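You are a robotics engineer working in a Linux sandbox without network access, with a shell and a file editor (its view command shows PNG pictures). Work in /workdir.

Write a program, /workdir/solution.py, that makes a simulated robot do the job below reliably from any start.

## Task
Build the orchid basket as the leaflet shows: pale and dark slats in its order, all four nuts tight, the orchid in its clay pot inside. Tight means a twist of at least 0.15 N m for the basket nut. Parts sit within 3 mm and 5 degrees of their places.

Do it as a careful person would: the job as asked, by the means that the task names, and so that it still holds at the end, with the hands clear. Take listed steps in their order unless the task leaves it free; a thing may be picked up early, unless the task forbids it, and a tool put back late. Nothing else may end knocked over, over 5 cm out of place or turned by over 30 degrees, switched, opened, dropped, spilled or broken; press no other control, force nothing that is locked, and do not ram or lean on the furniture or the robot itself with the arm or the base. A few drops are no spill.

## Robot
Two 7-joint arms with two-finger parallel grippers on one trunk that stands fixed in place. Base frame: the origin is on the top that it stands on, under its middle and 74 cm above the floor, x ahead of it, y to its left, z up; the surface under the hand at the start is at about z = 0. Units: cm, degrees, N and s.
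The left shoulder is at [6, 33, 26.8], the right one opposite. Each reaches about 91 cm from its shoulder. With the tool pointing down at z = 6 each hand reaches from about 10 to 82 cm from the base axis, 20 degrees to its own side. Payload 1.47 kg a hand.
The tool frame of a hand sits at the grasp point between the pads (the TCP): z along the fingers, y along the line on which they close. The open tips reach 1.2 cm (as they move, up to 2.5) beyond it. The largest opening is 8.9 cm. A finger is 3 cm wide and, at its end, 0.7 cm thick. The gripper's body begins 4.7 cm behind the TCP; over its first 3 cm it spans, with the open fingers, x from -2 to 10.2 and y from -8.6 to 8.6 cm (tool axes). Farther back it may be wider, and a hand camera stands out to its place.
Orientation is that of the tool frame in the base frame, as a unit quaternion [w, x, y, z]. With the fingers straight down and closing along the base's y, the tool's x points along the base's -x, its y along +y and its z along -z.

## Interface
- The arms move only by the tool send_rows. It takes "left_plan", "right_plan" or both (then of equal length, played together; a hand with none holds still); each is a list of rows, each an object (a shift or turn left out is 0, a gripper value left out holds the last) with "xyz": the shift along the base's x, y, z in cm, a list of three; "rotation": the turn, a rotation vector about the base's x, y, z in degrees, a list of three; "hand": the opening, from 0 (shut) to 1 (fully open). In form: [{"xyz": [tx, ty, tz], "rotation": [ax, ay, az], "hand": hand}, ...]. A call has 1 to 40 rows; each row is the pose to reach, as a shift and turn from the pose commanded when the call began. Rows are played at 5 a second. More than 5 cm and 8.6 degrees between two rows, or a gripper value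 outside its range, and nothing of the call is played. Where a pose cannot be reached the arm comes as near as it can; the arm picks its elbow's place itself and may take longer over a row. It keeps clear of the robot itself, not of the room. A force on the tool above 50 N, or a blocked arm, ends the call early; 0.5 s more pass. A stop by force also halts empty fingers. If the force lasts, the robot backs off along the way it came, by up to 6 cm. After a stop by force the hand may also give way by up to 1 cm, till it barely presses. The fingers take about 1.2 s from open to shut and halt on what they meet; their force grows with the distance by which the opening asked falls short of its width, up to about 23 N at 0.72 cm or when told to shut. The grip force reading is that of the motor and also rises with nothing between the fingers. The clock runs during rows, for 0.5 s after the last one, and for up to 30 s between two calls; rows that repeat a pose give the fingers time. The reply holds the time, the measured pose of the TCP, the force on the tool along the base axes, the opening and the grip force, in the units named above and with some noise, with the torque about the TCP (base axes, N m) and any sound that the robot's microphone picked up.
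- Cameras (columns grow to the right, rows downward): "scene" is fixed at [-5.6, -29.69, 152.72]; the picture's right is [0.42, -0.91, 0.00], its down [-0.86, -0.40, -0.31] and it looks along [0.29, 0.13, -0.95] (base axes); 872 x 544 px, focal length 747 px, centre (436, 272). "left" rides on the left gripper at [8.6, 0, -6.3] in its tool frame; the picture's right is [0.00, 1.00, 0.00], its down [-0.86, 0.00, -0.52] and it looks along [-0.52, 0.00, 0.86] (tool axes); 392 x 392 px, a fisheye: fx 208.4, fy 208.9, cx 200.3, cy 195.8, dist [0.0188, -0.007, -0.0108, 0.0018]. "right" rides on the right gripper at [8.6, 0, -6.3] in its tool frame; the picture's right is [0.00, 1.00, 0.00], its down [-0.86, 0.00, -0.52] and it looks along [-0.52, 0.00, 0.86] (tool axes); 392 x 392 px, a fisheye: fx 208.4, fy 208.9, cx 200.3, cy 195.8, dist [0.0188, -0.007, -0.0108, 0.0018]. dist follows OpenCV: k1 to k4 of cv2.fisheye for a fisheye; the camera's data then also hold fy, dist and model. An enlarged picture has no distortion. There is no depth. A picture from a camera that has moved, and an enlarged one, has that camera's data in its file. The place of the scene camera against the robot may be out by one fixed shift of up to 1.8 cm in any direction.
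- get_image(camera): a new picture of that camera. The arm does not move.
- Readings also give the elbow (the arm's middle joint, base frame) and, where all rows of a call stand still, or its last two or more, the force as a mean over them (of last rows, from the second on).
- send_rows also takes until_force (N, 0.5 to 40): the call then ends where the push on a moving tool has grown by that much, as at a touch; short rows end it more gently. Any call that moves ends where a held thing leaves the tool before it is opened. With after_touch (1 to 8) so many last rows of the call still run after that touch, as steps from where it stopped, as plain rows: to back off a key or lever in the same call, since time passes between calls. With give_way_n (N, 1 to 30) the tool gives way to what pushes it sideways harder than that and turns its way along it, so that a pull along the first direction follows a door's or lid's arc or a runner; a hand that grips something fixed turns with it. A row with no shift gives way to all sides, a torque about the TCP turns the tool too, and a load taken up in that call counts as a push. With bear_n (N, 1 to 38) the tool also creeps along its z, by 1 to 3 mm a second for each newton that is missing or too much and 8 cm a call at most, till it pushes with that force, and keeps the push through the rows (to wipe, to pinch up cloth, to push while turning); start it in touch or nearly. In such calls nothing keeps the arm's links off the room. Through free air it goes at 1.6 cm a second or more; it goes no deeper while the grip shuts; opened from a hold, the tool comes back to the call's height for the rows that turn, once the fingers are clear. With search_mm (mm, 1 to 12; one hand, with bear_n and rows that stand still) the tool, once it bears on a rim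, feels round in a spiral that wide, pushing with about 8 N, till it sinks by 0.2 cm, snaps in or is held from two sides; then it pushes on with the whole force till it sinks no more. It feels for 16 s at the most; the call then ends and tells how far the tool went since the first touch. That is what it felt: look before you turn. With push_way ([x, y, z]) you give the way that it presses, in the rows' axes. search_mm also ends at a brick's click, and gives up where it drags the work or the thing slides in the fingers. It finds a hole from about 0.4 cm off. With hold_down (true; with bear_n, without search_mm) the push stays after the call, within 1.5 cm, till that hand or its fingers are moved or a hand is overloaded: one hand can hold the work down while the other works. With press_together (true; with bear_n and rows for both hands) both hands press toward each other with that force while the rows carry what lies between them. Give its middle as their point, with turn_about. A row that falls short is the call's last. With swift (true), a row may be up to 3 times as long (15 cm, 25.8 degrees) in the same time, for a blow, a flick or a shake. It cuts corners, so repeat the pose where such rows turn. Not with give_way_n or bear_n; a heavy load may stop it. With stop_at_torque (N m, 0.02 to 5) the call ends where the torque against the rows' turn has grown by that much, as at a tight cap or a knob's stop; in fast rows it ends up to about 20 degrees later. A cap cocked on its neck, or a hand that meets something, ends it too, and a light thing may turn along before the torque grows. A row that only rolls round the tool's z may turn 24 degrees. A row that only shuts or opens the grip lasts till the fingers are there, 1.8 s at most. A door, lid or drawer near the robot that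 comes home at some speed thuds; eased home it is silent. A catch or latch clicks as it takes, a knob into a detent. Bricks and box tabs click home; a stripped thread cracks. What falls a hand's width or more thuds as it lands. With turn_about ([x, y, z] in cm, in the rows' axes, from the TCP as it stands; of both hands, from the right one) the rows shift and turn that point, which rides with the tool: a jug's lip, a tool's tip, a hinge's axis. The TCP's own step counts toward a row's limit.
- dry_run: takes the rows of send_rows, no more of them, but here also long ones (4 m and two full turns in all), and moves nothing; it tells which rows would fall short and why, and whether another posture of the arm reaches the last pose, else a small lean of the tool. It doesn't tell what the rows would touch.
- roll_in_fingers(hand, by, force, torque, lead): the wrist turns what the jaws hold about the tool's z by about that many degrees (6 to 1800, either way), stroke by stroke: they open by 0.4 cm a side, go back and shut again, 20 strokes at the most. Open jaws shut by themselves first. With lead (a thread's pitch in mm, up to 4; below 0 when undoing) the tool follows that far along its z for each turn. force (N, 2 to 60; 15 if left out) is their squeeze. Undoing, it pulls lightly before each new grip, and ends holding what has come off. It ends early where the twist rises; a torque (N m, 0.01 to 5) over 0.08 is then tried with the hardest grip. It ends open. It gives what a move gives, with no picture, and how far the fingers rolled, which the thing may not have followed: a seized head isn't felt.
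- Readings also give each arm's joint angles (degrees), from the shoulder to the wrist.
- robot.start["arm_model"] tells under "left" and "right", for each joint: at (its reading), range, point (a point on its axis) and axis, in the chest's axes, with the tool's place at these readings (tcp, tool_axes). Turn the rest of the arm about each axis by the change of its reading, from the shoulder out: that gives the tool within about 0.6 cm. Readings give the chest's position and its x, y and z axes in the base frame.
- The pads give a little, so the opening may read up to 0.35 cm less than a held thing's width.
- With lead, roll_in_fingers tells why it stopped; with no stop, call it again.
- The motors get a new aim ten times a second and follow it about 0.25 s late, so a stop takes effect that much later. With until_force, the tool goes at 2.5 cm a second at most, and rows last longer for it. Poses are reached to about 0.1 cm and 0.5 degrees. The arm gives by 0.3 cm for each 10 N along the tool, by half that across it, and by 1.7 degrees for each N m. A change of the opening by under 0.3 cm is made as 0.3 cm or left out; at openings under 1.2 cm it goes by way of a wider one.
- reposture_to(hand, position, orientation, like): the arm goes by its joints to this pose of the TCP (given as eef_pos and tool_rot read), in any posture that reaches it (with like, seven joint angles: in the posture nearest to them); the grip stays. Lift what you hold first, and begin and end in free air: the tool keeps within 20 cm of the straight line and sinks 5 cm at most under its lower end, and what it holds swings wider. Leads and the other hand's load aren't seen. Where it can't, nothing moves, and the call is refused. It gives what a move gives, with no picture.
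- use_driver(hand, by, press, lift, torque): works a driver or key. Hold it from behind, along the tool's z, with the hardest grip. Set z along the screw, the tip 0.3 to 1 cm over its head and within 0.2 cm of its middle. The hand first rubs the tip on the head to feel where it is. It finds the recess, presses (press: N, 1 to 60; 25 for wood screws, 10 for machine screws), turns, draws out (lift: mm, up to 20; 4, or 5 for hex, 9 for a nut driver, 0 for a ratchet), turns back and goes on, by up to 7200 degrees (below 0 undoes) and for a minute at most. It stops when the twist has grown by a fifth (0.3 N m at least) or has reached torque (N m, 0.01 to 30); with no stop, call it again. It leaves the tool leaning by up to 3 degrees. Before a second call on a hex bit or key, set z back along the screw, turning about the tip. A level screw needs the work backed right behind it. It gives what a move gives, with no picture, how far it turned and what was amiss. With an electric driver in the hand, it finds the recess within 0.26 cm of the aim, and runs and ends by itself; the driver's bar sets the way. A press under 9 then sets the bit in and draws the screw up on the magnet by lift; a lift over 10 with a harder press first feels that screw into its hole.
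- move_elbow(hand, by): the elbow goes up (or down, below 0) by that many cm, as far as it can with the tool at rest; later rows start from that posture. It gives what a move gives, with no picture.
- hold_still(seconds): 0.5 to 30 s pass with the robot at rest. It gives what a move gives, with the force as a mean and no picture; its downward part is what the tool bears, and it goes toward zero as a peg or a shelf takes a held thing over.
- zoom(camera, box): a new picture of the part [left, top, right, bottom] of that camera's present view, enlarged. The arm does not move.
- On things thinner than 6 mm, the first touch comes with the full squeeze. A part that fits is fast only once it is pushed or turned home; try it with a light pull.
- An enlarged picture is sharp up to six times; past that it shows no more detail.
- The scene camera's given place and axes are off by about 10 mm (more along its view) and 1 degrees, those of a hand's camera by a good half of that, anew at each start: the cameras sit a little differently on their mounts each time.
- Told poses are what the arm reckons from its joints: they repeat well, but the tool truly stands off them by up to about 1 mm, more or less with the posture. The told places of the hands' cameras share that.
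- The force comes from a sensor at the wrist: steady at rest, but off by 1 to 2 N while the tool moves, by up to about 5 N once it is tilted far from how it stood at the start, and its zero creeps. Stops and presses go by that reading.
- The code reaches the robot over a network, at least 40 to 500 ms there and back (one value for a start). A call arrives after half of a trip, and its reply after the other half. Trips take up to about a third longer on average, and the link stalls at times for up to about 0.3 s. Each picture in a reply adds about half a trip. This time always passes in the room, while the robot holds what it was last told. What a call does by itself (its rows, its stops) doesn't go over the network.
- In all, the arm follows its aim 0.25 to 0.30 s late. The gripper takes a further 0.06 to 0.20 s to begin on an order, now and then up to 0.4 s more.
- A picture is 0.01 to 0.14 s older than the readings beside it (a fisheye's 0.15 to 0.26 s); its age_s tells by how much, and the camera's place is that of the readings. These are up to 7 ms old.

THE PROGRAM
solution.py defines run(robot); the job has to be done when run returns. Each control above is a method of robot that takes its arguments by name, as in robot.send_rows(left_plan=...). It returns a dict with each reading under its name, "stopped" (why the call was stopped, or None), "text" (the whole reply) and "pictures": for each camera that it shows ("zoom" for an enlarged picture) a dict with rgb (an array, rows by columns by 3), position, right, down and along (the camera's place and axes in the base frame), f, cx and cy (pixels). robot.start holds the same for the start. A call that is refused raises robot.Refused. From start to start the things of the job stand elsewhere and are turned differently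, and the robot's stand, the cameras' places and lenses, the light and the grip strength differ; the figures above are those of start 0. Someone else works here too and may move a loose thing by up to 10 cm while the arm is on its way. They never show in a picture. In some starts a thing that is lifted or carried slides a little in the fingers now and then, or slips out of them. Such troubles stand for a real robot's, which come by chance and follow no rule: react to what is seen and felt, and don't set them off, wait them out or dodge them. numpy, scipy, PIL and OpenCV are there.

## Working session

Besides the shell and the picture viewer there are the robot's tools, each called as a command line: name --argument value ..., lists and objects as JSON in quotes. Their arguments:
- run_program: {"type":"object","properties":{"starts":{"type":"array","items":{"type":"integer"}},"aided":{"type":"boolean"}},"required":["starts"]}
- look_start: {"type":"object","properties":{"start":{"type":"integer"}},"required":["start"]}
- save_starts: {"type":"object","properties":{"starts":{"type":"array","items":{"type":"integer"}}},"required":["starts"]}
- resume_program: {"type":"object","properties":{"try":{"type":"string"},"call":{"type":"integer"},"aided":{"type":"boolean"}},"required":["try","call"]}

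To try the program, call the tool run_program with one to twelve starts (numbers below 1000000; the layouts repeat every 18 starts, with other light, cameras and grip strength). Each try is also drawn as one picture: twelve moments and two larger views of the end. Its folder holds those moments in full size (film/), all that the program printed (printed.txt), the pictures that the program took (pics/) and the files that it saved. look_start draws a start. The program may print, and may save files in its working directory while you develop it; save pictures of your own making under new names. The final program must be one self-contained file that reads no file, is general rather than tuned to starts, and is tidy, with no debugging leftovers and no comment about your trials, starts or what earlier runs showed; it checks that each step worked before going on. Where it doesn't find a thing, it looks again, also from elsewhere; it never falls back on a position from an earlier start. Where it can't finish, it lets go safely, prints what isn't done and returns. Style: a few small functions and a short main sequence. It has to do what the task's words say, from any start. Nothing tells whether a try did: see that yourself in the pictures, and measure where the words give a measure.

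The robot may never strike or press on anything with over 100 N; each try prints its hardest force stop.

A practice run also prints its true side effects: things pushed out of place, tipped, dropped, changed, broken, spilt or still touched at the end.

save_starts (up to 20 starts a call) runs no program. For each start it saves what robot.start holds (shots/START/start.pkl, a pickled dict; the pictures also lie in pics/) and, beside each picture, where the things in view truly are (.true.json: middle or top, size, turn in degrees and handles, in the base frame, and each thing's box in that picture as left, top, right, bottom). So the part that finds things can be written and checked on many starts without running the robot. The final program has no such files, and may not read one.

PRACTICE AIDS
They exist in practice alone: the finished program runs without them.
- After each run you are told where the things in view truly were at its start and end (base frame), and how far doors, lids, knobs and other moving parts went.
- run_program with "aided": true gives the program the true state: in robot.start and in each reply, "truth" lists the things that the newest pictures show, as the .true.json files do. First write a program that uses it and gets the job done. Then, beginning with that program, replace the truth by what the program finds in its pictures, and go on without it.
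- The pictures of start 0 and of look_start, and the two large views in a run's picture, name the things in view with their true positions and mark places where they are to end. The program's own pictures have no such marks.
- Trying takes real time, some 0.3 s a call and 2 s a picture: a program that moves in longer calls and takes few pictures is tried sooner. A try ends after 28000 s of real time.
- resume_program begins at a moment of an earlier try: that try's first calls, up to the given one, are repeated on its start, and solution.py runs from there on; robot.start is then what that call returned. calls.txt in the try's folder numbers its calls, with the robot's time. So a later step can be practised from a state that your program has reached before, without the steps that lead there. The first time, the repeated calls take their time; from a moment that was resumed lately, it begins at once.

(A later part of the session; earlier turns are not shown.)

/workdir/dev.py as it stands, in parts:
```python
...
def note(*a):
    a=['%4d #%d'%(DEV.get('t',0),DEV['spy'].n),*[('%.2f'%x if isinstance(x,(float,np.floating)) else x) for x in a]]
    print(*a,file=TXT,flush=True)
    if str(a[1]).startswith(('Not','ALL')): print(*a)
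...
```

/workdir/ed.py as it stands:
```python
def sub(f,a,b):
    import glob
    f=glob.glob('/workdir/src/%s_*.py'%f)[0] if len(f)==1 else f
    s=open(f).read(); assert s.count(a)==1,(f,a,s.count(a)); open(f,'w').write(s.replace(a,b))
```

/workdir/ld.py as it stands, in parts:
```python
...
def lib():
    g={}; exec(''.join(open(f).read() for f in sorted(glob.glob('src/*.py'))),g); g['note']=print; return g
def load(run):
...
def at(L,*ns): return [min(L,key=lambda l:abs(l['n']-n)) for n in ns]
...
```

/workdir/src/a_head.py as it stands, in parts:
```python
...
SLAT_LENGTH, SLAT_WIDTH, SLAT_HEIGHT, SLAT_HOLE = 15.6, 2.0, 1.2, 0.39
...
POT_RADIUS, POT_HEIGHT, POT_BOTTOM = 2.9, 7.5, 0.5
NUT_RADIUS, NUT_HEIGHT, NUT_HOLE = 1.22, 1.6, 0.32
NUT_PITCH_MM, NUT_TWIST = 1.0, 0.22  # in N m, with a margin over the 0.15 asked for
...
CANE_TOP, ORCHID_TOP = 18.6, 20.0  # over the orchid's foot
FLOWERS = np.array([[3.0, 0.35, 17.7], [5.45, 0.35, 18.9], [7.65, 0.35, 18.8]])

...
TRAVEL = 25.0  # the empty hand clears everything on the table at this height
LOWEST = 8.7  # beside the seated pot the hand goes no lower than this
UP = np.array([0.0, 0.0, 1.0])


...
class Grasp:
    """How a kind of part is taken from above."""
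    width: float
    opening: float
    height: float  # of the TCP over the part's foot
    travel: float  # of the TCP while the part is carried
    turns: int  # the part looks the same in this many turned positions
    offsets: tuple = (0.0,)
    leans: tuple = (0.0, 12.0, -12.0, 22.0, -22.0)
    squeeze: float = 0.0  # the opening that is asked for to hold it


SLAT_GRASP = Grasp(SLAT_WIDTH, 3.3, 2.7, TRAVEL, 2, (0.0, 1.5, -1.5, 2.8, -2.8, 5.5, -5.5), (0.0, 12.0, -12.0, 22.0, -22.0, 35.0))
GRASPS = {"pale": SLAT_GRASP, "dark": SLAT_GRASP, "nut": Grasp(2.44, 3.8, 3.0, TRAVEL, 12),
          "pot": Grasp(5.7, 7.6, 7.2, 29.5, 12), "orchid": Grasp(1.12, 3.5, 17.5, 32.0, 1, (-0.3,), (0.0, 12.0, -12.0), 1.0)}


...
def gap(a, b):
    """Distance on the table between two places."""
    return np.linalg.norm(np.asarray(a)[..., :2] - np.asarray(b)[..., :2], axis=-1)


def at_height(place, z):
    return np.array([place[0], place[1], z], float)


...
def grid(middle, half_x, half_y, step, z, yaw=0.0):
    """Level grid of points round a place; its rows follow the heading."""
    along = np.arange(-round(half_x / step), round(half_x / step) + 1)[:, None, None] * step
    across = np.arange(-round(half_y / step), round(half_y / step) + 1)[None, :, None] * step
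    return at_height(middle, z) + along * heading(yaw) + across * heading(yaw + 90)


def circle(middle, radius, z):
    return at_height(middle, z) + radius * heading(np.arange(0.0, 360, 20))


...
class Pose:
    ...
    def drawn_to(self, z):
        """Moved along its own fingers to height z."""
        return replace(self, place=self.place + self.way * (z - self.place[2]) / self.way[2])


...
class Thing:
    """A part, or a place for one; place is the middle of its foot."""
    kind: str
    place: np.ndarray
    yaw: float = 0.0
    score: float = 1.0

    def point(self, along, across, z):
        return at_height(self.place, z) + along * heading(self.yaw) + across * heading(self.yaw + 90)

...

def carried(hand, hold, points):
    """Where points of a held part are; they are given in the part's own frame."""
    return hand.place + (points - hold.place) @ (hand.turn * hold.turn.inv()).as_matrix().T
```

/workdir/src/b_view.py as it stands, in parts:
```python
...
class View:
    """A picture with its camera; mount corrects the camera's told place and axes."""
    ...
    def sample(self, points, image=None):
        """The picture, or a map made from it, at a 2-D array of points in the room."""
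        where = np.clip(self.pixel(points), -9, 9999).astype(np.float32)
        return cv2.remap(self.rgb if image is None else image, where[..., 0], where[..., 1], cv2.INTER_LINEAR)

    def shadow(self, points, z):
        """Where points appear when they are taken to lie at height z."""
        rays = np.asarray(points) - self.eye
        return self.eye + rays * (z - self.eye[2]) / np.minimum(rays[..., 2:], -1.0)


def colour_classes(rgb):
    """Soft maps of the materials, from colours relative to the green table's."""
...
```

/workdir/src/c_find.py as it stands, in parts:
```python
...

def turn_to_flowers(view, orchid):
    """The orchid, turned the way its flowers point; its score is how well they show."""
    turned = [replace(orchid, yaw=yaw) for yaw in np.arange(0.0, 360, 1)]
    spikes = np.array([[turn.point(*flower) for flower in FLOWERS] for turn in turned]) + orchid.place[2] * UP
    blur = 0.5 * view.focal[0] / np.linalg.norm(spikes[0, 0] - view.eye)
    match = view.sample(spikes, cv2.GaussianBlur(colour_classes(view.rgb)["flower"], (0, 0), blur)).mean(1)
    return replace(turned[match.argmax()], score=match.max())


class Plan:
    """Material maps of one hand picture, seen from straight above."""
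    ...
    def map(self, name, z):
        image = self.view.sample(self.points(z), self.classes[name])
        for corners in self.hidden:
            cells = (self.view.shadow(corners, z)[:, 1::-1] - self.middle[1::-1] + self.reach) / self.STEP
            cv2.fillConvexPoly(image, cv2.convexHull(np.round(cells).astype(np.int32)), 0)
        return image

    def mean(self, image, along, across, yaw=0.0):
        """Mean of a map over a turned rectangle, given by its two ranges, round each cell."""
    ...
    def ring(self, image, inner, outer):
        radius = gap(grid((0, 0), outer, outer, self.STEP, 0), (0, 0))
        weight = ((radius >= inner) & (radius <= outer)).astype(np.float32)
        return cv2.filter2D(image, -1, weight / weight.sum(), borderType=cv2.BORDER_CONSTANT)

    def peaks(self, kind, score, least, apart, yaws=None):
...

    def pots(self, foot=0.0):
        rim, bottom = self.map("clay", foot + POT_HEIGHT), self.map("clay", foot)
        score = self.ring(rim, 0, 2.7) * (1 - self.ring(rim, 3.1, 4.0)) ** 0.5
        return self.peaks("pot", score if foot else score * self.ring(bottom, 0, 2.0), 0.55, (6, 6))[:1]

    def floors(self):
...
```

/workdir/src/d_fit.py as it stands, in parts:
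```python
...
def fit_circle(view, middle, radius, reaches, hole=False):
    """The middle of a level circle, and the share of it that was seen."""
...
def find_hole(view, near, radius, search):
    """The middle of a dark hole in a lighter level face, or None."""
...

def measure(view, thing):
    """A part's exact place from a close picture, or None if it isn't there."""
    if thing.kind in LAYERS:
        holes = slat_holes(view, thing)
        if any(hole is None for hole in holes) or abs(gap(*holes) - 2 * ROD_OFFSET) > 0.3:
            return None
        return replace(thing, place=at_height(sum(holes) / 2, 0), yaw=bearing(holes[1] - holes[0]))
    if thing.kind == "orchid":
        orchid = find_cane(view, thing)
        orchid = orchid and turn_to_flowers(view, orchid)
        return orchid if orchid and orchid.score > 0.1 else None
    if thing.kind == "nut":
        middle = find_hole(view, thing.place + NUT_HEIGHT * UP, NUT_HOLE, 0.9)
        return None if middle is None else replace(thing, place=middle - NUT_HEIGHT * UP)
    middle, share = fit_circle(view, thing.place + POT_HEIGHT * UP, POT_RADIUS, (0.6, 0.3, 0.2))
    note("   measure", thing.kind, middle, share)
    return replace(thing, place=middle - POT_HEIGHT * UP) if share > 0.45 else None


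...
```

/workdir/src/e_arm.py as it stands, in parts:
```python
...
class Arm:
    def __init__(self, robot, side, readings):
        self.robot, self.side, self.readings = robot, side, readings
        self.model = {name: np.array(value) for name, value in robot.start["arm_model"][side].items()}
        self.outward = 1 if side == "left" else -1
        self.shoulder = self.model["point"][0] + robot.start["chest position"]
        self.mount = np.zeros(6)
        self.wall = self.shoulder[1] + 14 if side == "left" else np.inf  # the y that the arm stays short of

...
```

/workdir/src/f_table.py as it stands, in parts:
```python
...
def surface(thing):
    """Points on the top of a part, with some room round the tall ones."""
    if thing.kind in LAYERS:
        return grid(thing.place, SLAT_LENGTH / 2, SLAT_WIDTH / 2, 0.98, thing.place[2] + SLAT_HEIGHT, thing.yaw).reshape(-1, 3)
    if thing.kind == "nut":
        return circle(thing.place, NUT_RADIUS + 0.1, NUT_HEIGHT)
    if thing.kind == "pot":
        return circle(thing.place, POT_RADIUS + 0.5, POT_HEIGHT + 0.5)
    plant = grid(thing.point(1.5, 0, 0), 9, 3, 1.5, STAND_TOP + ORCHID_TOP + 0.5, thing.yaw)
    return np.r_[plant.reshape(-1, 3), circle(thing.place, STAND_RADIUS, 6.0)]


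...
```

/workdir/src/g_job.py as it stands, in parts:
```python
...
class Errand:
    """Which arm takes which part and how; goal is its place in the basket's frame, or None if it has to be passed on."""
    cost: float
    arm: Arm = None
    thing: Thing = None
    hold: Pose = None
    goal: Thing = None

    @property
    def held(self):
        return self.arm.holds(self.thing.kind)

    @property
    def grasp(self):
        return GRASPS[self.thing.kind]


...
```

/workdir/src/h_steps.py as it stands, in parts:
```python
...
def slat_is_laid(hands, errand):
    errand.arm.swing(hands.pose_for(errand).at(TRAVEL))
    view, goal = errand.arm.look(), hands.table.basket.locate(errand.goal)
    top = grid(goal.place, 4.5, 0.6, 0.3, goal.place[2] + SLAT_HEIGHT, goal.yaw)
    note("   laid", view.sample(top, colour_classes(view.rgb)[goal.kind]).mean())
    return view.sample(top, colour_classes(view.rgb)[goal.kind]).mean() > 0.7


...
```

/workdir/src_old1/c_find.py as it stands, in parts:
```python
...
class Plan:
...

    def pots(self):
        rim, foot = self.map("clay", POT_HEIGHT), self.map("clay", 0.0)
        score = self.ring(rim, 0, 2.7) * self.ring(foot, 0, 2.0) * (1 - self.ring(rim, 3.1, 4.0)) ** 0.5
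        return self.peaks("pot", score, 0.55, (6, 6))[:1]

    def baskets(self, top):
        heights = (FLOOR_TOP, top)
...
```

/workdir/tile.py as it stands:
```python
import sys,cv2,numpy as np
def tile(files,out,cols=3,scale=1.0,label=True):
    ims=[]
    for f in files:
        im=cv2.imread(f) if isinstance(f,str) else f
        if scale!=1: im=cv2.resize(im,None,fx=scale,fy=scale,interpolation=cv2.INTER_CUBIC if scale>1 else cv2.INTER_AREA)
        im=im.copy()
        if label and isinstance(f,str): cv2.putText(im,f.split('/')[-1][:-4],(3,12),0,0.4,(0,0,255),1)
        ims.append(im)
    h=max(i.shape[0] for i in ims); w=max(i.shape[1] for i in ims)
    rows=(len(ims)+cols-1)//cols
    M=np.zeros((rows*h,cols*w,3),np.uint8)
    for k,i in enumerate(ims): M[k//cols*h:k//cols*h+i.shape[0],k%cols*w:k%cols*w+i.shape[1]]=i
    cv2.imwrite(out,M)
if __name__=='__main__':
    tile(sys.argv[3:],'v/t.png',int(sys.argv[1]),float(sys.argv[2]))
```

View /workdir/v.png

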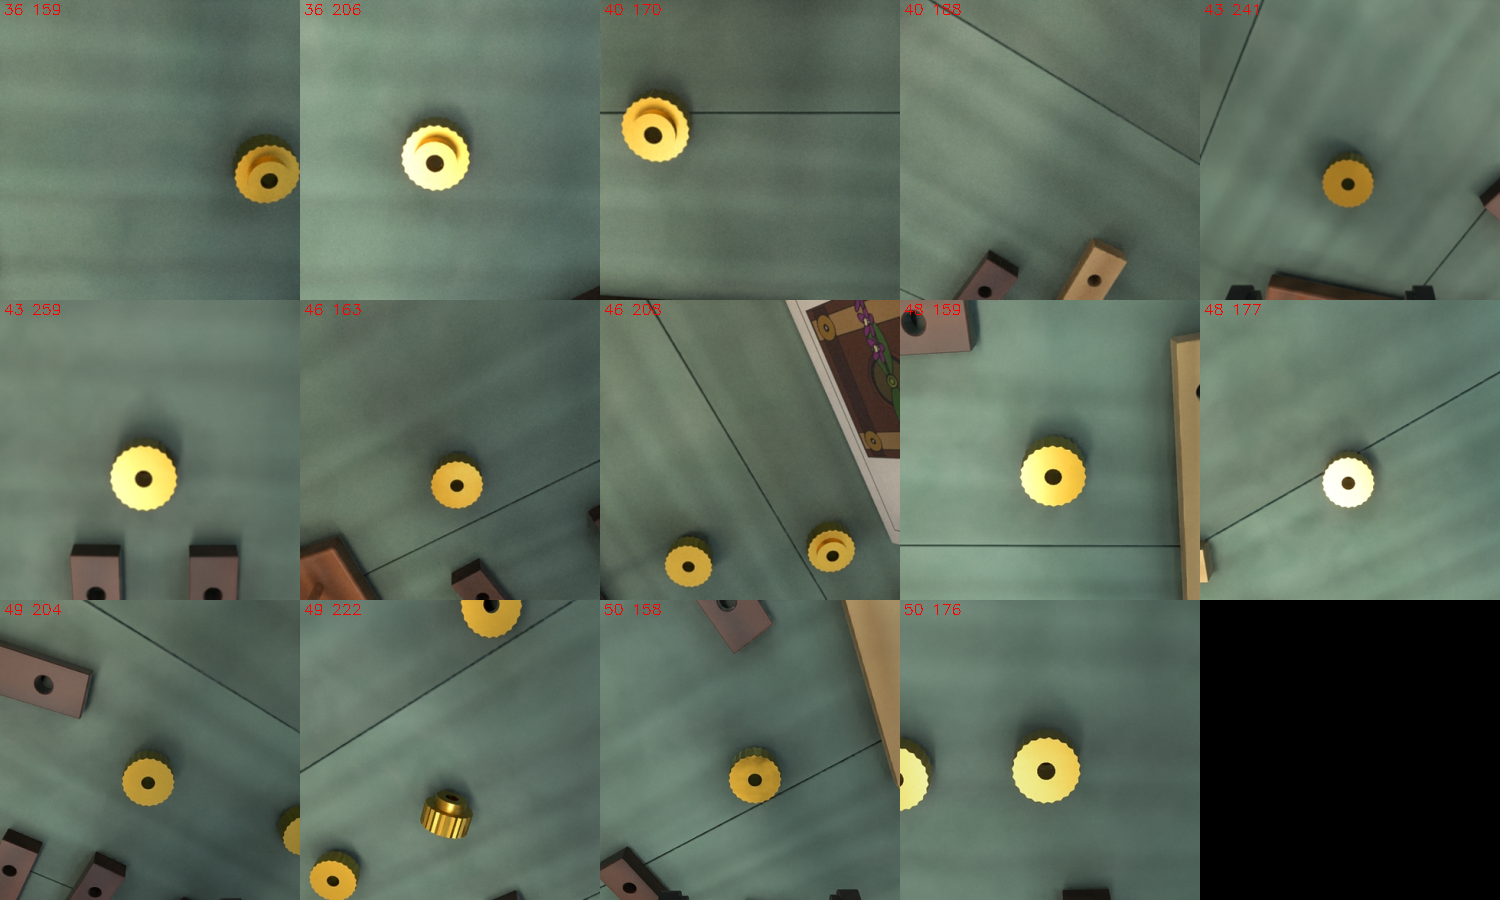

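```bash
cd /workdir && python3 - <<'E'
from ld import *
from tile import tile
g=lib(); ims=[]
for run,ns in (('021_start52',(116,118,133,143)),('020_start25',(118,)),('021_start37',(93,)),):
    L=load(run)
    for l in at(L,*ns):
        v=g['View'](l,l['mount']); c=g['colour_classes'](v.rgb)
        im=l['rgb'][...,::-1].copy(); cv2.putText(im,f"{run[-2:]} {l['n']}",(3,14),0,.5,(0,0,255),1); ims.append(im)
        ims.append((255*np.dstack([c['brass'],c['table'],c['clay']])).astype(np.uint8))
        print(l['n'],l['pos'],[ (t['centre'],t['yaw'],t.get('tilt')) for t in l['truth'] if 'pot' in t['name']])
tile(ims,'v.png',4)
import pickle; print(pickle.load(open('shots/0/start.pkl','rb'))['arm_model']['right']['range'])
E
```

```text
114 [57.79, 23.61, 29.51] [([57.8, 22.6, 2.5], 77.0, 85)]
118 [58.1, 22.91, 14.79] [([57.8, 22.6, 2.5], 77.0, 85)]
133 [58.51, 20.61, 14.77] [([57.9, 19.4, 2.5], 18.0, 85)]
143 [59.06, 21.15, 14.89] [([57.1, 17.7, 2.5], 22.0, 85)]
118 [24.59, 47.32, 14.74] [([24.5, 46.6, 2.5], -157.0, 85)]
93 [51.75, -1.36, 29.54] [([48.3, 8.8, 3.8], 82.0, 0)]
[[-175.0, 175.0], [-116.0, 118.0], [-175.0, 175.0], [-3.0, 181.0], [-175.0, 175.0], [-95.0, 178.0], [-175.0, 175.0]]
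```

View /workdir/v.png

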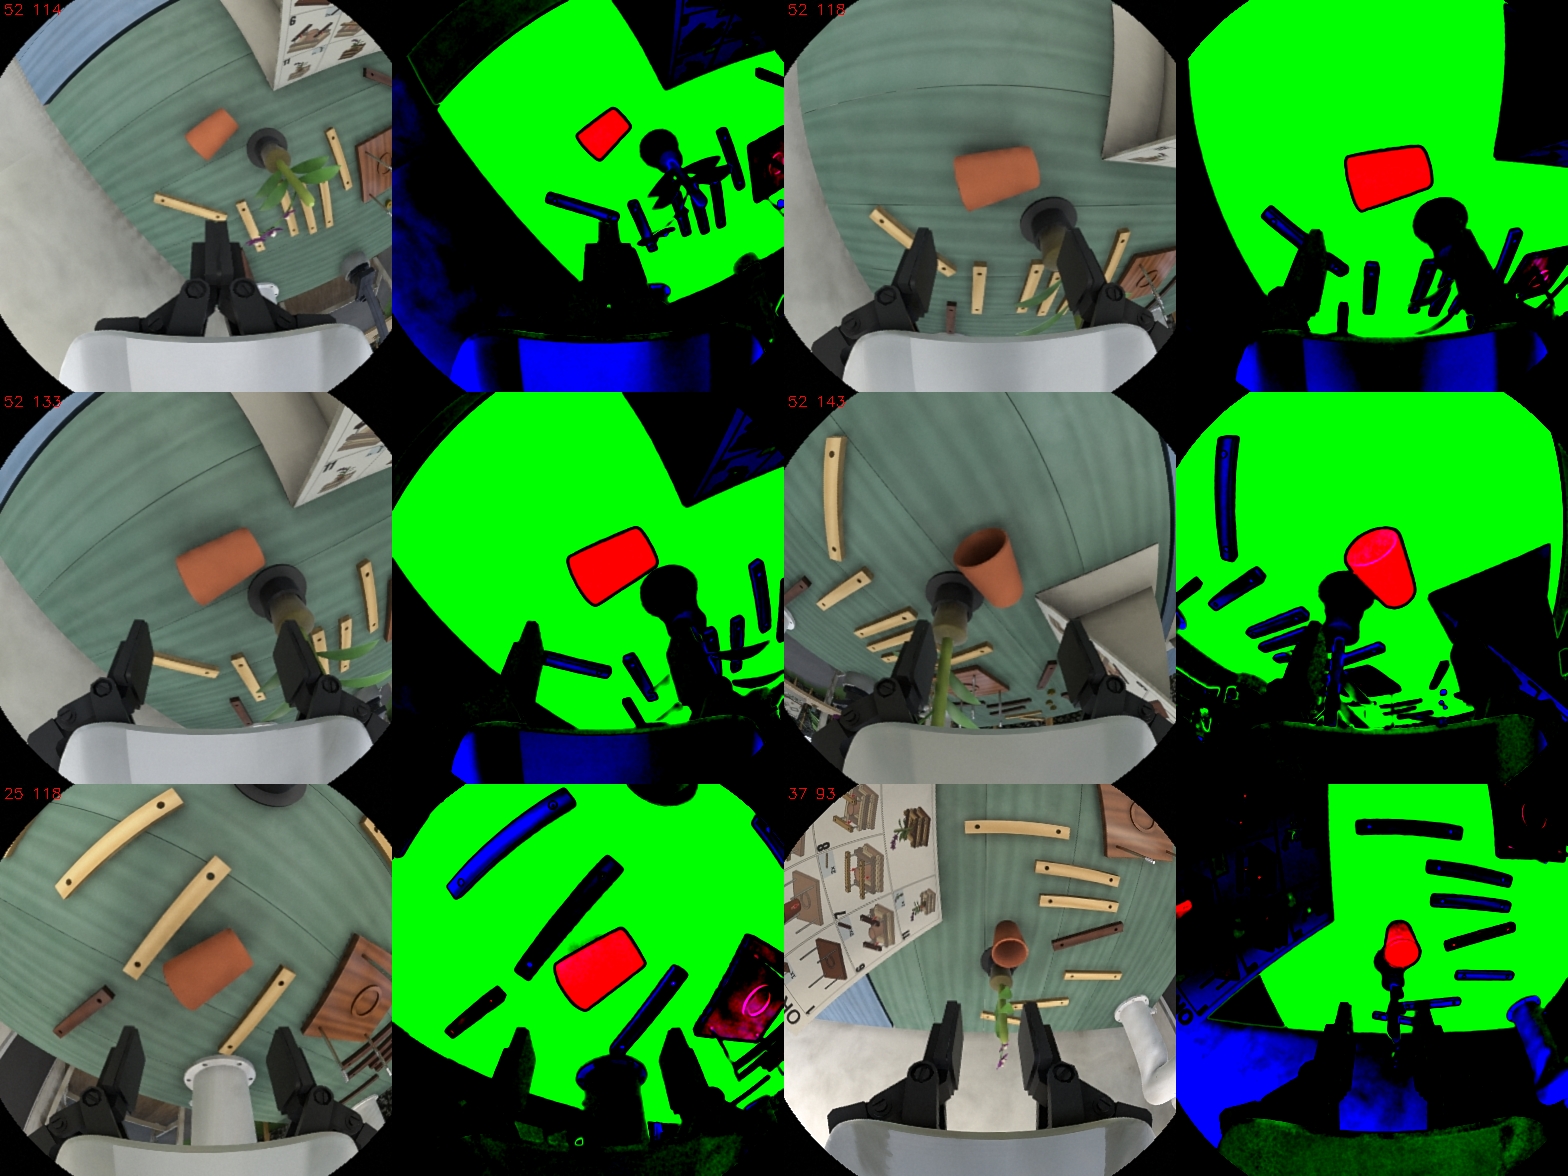

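```bash
cd /workdir
python3 - <<'E'
from ed import sub
sub('a','FLOWERS = np.array([[3.0, 0.35, 17.7], [5.45, 0.35, 18.9], [7.65, 0.35, 18.8]])','FLOWERS = np.array([[3.0, 0.2, 17.7], [5.45, 0.2, 18.9], [7.65, 0.2, 18.8]])')
sub('a','NUT_RADIUS, NUT_HEIGHT, NUT_HOLE = 1.22, 1.6, 0.32','NUT_RADIUS, NUT_HEIGHT, NUT_HOLE, NUT_COLLAR = 1.22, 1.6, 0.32, 0.6')
sub('a','''    squeeze: float = 0.0  # the opening that is asked for to hold it


SLAT_GRASP = Grasp(SLAT_WIDTH, 3.3, 2.7, TRAVEL, 2, (0.0, 1.5, -1.5, 2.8, -2.8, 5.5, -5.5), (0.0, 12.0, -12.0, 22.0, -22.0, 35.0))
GRASPS = {"pale": SLAT_GRASP, "dark": SLAT_GRASP, "nut": Grasp(2.44, 3.8, 3.0, TRAVEL, 12),
          "pot": Grasp(5.7, 7.6, 7.2, 29.5, 12), "orchid": Grasp(1.12, 3.5, 17.5, 32.0, 1, (-0.3,), (0.0, 12.0, -12.0), 1.0)}
''','''    lift: float = 1.0  # how far it goes straight up before the hand draws back along its fingers
    squeeze: float = 0.0  # the opening that is asked for to hold it


SLAT_GRASP = Grasp(SLAT_WIDTH, 3.3, 2.7, TRAVEL, 2, (0.0, 1.5, -1.5, 2.8, -2.8, 5.5, -5.5), lift=7.0)
GRASPS = {
    "pale": SLAT_GRASP,
    "dark": SLAT_GRASP,
    "nut": Grasp(2.44, 3.8, 3.0, TRAVEL, 12),
    "pot": Grasp(5.7, 7.6, 7.2, 29.5, 12),
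    "orchid": Grasp(1.12, 3.5, 17.5, 32.0, 1, (-0.3,), (0.0, 12.0, -12.0), lift=7.0, squeeze=1.0),
    "pot on its side": Grasp(5.6, 7.8, 3.4, 29.5, 1, (2.7,), (-5.0, -20.0, -35.0, 40.0)),
    "nut on its side": Grasp(2.44, 3.8, 2.65, TRAVEL, 1, (0.5,), (-15.0,)),
    "nut on its head": Grasp(2.44, 3.8, 2.65, TRAVEL, 12, (0.3,), (-8.0,)),
}

# A toppled part: what it becomes, when the hand tips it by how much, and sets it down with the TCP how high.
RIGHTING = {
    "pot on its side": ("pot", 85.0, 6.2),
    "nut on its side": ("nut", 79.0, 2.6),
    "nut on its head": ("nut on its side", 72.0, 2.6),
}
''')
sub('a','leans: tuple = (0.0, 12.0, -12.0, 22.0, -22.0)','leans: tuple = (0.0, 12.0, -12.0, 22.0, -22.0, 35.0, -35.0)')
sub('a','''UP = np.array([0.0, 0.0, 1.0])
''','''STEEP = 42.0  # a hand that leans more than this comes in from above, not along its fingers
UP = np.array([0.0, 0.0, 1.0])
''')
sub('a','''        """Moved along its own fingers to height z."""
        return replace(self, place=self.place + self.way * (z - self.place[2]) / self.way[2])''','''        """Moved to height z along the way that it comes in by."""
        way = self.way if abs(self.lean) < STEEP else UP
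        return replace(self, place=self.place + way * (z - self.place[2]) / way[2])''')
sub('a','''    """A part, or a place for one; place is the middle of its foot."""''','''    """A part, or a place for one; place is the middle of its foot. The top of a part on its side points toward yaw."""''')
sub('a','''    def point(self, along, across, z):''','''    @property
    def part(self):
        return self.kind.split()[0]

    def point(self, along, across, z):''')
sub('a','''def carried(hand, hold, points):''','''def round_body(thing):
    """The convex pieces of a pot or a nut, standing or on its side, as points on their rims."""
    pieces, middle, lying = {
        "pot": ([[(2.15, 0.0), (POT_RADIUS, POT_HEIGHT)]], POT_HEIGHT / 2, 85.0),
        "nut": ([[(0.8, 0.0), (0.8, NUT_COLLAR)], [(NUT_RADIUS, NUT_COLLAR), (NUT_RADIUS, NUT_HEIGHT)]], 1.1, 90.0),
    }[thing.part]
    rims = np.array([np.concatenate([circle((0, 0), radius, z - middle) for radius, z in piece]) for piece in pieces])
    rims = rims @ Rotation.from_euler("ZY", [thing.yaw, lying * thing.kind.endswith("side")], degrees=True).as_matrix().T
    return rims + thing.place - rims[..., 2].min() * UP


def carried(hand, hold, points):''')

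# finding
sub('c','''def turn_to_flowers(view, orchid):''','''def fit_silhouette(view, shade, guesses):
    """The guess at a pot or a nut that, moved a little, best covers a map of its colour; its score is the overlap."""
    size = np.ptp(round_body(guesses[0])[..., 2])
    step, best = size / 40, replace(guesses[0], score=0.0)
    points = grid(best.place, 80 * step, 80 * step, step, size / 2)
    seen = view.sample(points, shade.astype(np.float32))
    for guess in guesses:
        shape = np.zeros((111, 111), np.float32)
        rims = view.shadow(round_body(guess), size / 2)
        middle = rims.mean((0, 1))
        for piece in rims:
            cv2.fillConvexPoly(shape, cv2.convexHull(np.round((piece - middle)[:, 1::-1] / step + 55).astype(np.int32)), 1)
        common = cv2.matchTemplate(seen, shape, cv2.TM_CCORR)
        nearby = cv2.matchTemplate(seen, cv2.dilate(shape, np.ones((15, 15))), cv2.TM_CCORR)
        overlap = common / (shape.sum() + nearby - common)
        if overlap.max() > best.score:
            cell = np.unravel_index(overlap.argmax(), overlap.shape)
            best = replace(guess, place=guess.place + at_height(points[55:, 55:][cell] - middle, 0), score=overlap.max())
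    return best


def fit_lying(view, shade, thing, standing):
    """How a pot or a nut lies on its side or, if that is allowed for and fits better, where it stands."""
    guesses = [replace(thing, kind=f"{thing.part} on its side", yaw=yaw) for yaw in np.arange(0.0, 360, 10)]
    for _ in range(3):
        thing = fit_silhouette(view, shade, guesses + [replace(guesses[0], kind=thing.part)] * standing)
        guesses = [replace(guess, place=thing.place) for guess in guesses]
    return thing


def turn_to_flowers(view, orchid):''')
sub('c','''    def pots(self, foot=0.0):
        rim, bottom = self.map("clay", foot + POT_HEIGHT), self.map("clay", foot)
        score = self.ring(rim, 0, 2.7) * (1 - self.ring(rim, 3.1, 4.0)) ** 0.5
        return self.peaks("pot", score if foot else score * self.ring(bottom, 0, 2.0), 0.55, (6, 6))[:1]
''','''    def pots(self):
        clay = self.map("clay", 3.0)
        blobs = self.peaks("pot", self.ring(clay, 0, 2.6) * (1 - self.ring(clay, 5.0, 6.5)), 0.6, (6, 6))[:2]
        pots = [fit_lying(self.view, self.classes["clay"], blob, True) for blob in blobs]
        return [pot for pot in pots if pot.score > 0.7][:1]
''')
sub('d','''    if thing.kind == "nut":
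        middle = find_hole(view, thing.place + NUT_HEIGHT * UP, NUT_HOLE, 0.9)
        return None if middle is None else replace(thing, place=middle - NUT_HEIGHT * UP)
    middle, share = fit_circle(view, thing.place + POT_HEIGHT * UP, POT_RADIUS, (0.6, 0.3, 0.2))
    note("   measure", thing.kind, middle, share)
    return replace(thing, place=middle - POT_HEIGHT * UP) if share > 0.45 else None
''','''    return measure_nut(view, thing) if thing.part == "nut" else measure_pot(view, thing)
''')
sub('d','''def measure(view, thing):
    """A part's exact place from a close picture, or None if it isn't there."""''','''def measure_nut(view, nut):
    """The hole tells the place, and the height at which the rim is centred on it tells which way up the nut is."""
    hole = find_hole(view, nut.place + NUT_HEIGHT * UP, NUT_HOLE, 0.9)
    for kind, z in () if hole is None else (("nut", NUT_HEIGHT), ("nut on its head", NUT_HEIGHT - NUT_COLLAR)):
        middle, share = fit_circle(view, at_height(hole, z), NUT_RADIUS, (0.25, 0.2))
        note("   nut", kind, gap(middle, hole), share)
        if share > 0.4 and gap(middle, hole) < 0.14:
            return replace(nut, kind=kind, place=at_height(hole, 0))
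    lying = fit_lying(view, 1 - colour_classes(view.rgb)["table"], nut, False)
    note("   nut lying", lying)
    return lying if lying.score > 0.7 else None


def measure_pot(view, pot):
    rough = fit_lying(view, colour_classes(view.rgb)["clay"], pot, True)
    note("   pot", rough)
    if rough.kind in RIGHTING:
        return rough if rough.score > 0.7 else None
    middle, share = fit_circle(view, rough.place + POT_HEIGHT * UP, POT_RADIUS, (0.5, 0.3, 0.2))
    note("   measure", middle, share)
    return replace(pot, kind="pot", place=middle - POT_HEIGHT * UP) if share > 0.45 else None


def measure(view, thing):
    """How and exactly where a part lies, from a close picture; None if it isn't there."""''')
E
cat > t22.py <<'E'
from ld import *
import time,sys
g=lib(); globals().update(g); g['note']=lambda *a:None
for run in sorted(glob.glob('runs/021*'))+['runs/020_start25']:
    L=load(run[5:]); out=[]
    for l in L:
        if 'dist' not in l or not l['truth']: continue
        T=[t for t in l['truth'] if 'pot' in t['name']]
        if T and T[0]['centre'][2]>4: break
        v=View(l,l['mount']); t0=time.time()
        try: P=Plan(v).pots()
        except Failed: continue
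        for p in P:
            out.append('%d:%s%.2f,%.1f'%(l['n'],'L%d '%p.yaw if 'side' in p.kind else '',p.score,gap(p.place,T[0]['centre']) if T else -1))
        if not P and T and gap(T[0]['centre'],l['pos'])<15: out.append('%d:MISS'%l['n'])
    print(run[-7:],' '.join(out),'%.2fs'%(time.time()-t0))
E
python3 t22.py
```

```text
start26 5:0.83,0.1 7:0.80,0.0 11:0.75,0.3 15:0.71,0.3 17:0.70,0.2 34:L0 0.83,1.8 38:0.88,0.1 46:L300 0.80,1.7 76:0.75,0.1 81:L0 0.72,4.0 0.30s
start36 5:0.78,0.3 7:0.75,0.2 9:L240 0.76,1.6 11:L280 0.73,1.0 15:0.76,1.0 17:0.73,1.2 30:L350 0.84,1.6 42:L290 0.84,1.9 50:0.79,1.0 54:0.82,1.2 56:0.85,1.1 58:MISS 62:MISS 65:0.75,0.2 69:0.81,0.1 73:L310 0.73,2.5 0.46s
start37 8:0.84,0.4 10:L260 0.75,1.6 19:0.81,1.2 36:L160 0.71,3.9 48:L110 0.70,3.7 56:0.84,1.0 60:0.85,1.0 76:0.82,0.1 83:L190 0.75,4.3 93:0.80,0.5 97:MISS 99:MISS 109:0.78,0.5 122:0.76,0.3 124:0.81,0.1 134:0.77,0.1 136:0.80,0.4 153:0.82,0.1 155:0.76,0.1 164:0.79,0.1 166:0.79,0.5 0.06s
start40 5:0.82,0.6 7:0.81,0.3 9:L240 0.74,0.9 15:0.78,0.5 17:0.77,0.7 67:L40 0.80,2.0 73:0.81,0.1 77:0.81,0.2 0.33s
start42 5:0.79,0.7 7:0.78,0.9 14:0.78,0.3 16:0.78,0.3 38:0.81,0.8 46:L120 0.77,2.5 75:0.79,0.2 79:0.85,0.1 0.40s
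start43 12:0.73,1.2 14:0.76,1.4 20:0.73,1.1 75:L110 0.73,0.5 78:0.81,0.1 82:0.84,0.1 0.41s
start46 5:0.78,0.7 7:0.77,0.6 15:0.87,0.7 17:0.81,0.4 19:L120 0.80,1.5 21:0.78,0.8 34:L170 0.80,2.9 68:0.82,0.3 71:0.81,0.1 75:0.82,0.2 0.38s
start48 5:0.79,0.2 7:0.80,0.3 9:0.76,0.1 11:0.75,0.2 21:0.74,1.3 73:0.79,0.2 77:L350 0.73,4.2 0.41s
start49 5:0.79,0.4 7:0.76,0.6 18:0.84,1.2 20:0.82,1.3 22:0.75,2.2 24:0.73,1.9 68:L30 0.72,0.8 74:0.83,0.2 78:0.87,0.1 0.40s
start50 6:0.78,0.6 8:0.78,0.5 73:0.81,0.1 77:0.88,0.1 0.40s
start52 7:0.78,1.4 9:0.78,1.1 17:0.76,0.7 76:0.83,0.3 80:0.90,0.2 89:L100 0.85,0.2 91:L100 0.84,0.2 93:L100 0.81,0.3 95:L100 0.82,0.2 114:L100 0.85,0.1 118:L100 0.88,0.1 126:L90 0.85,0.1 128:L90 0.84,0.2 130:L90 0.86,0.1 133:L90 0.90,0.1 140:L90 0.84,0.1 143:L80 0.88,0.1 146:L90 0.87,0.2 148:L80 0.85,0.0 151:L80 0.90,0.2 154:L90 0.87,0.1 156:L80 0.86,0.1 158:L80 0.83,0.2 161:L80 0.88,0.2 0.44s
start53 6:0.76,0.5 8:0.79,0.5 10:0.83,0.4 12:0.85,0.4 14:0.79,0.2 16:0.81,0.2 40:L240 0.73,3.4 78:0.85,0.3 82:0.85,0.2 0.41s
start25 12:0.77,0.8 14:0.80,0.9 20:L250 0.75,1.7 72:0.76,0.2 76:0.84,0.1 80:0.82,0.2 90:L150 0.78,0.7 92:L330 0.79,1.1 97:0.81,1.0 99:L150 0.80,0.3 114:L150 0.83,0.0 118:L150 0.89,0.1 127:L160 0.83,0.0 130:L160 0.89,0.0 139:L150 0.84,0.1 141:L150 0.84,0.1 144:L150 0.86,0.2 151:L150 0.85,0.1 154:L150 0.89,0.1 163:L160 0.83,0.2 166:L160 0.91,0.1 175:L140 0.87,0.0 177:L140 0.86,0.1 180:L140 0.89,0.1 183:L140 0.85,0.1 186:L140 0.89,0.1 189:L140 0.86,0.0 192:L140 0.89,0.1 0.29s
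```

```bash
cd /workdir && wc -l src/* && cat mk.sh ed.py
```

```text
  190 src/a_head.py
   60 src/b_view.py
  144 src/c_find.py
  241 src/d_fit.py
  173 src/e_arm.py
  105 src/f_table.py
  245 src/g_job.py
  173 src/h_steps.py
 1331 total
#!/bin/bash
cat src/[a-z]_*.py dev.py $1 > solution.py; python3 -m py_compile solution.py
def sub(f,a,b):
    import glob
    f=glob.glob('/workdir/src/%s_*.py'%f)[0] if len(f)==1 else f
    s=open(f).read(); assert s.count(a)==1,(f,a,s.count(a)); open(f,'w').write(s.replace(a,b))
```

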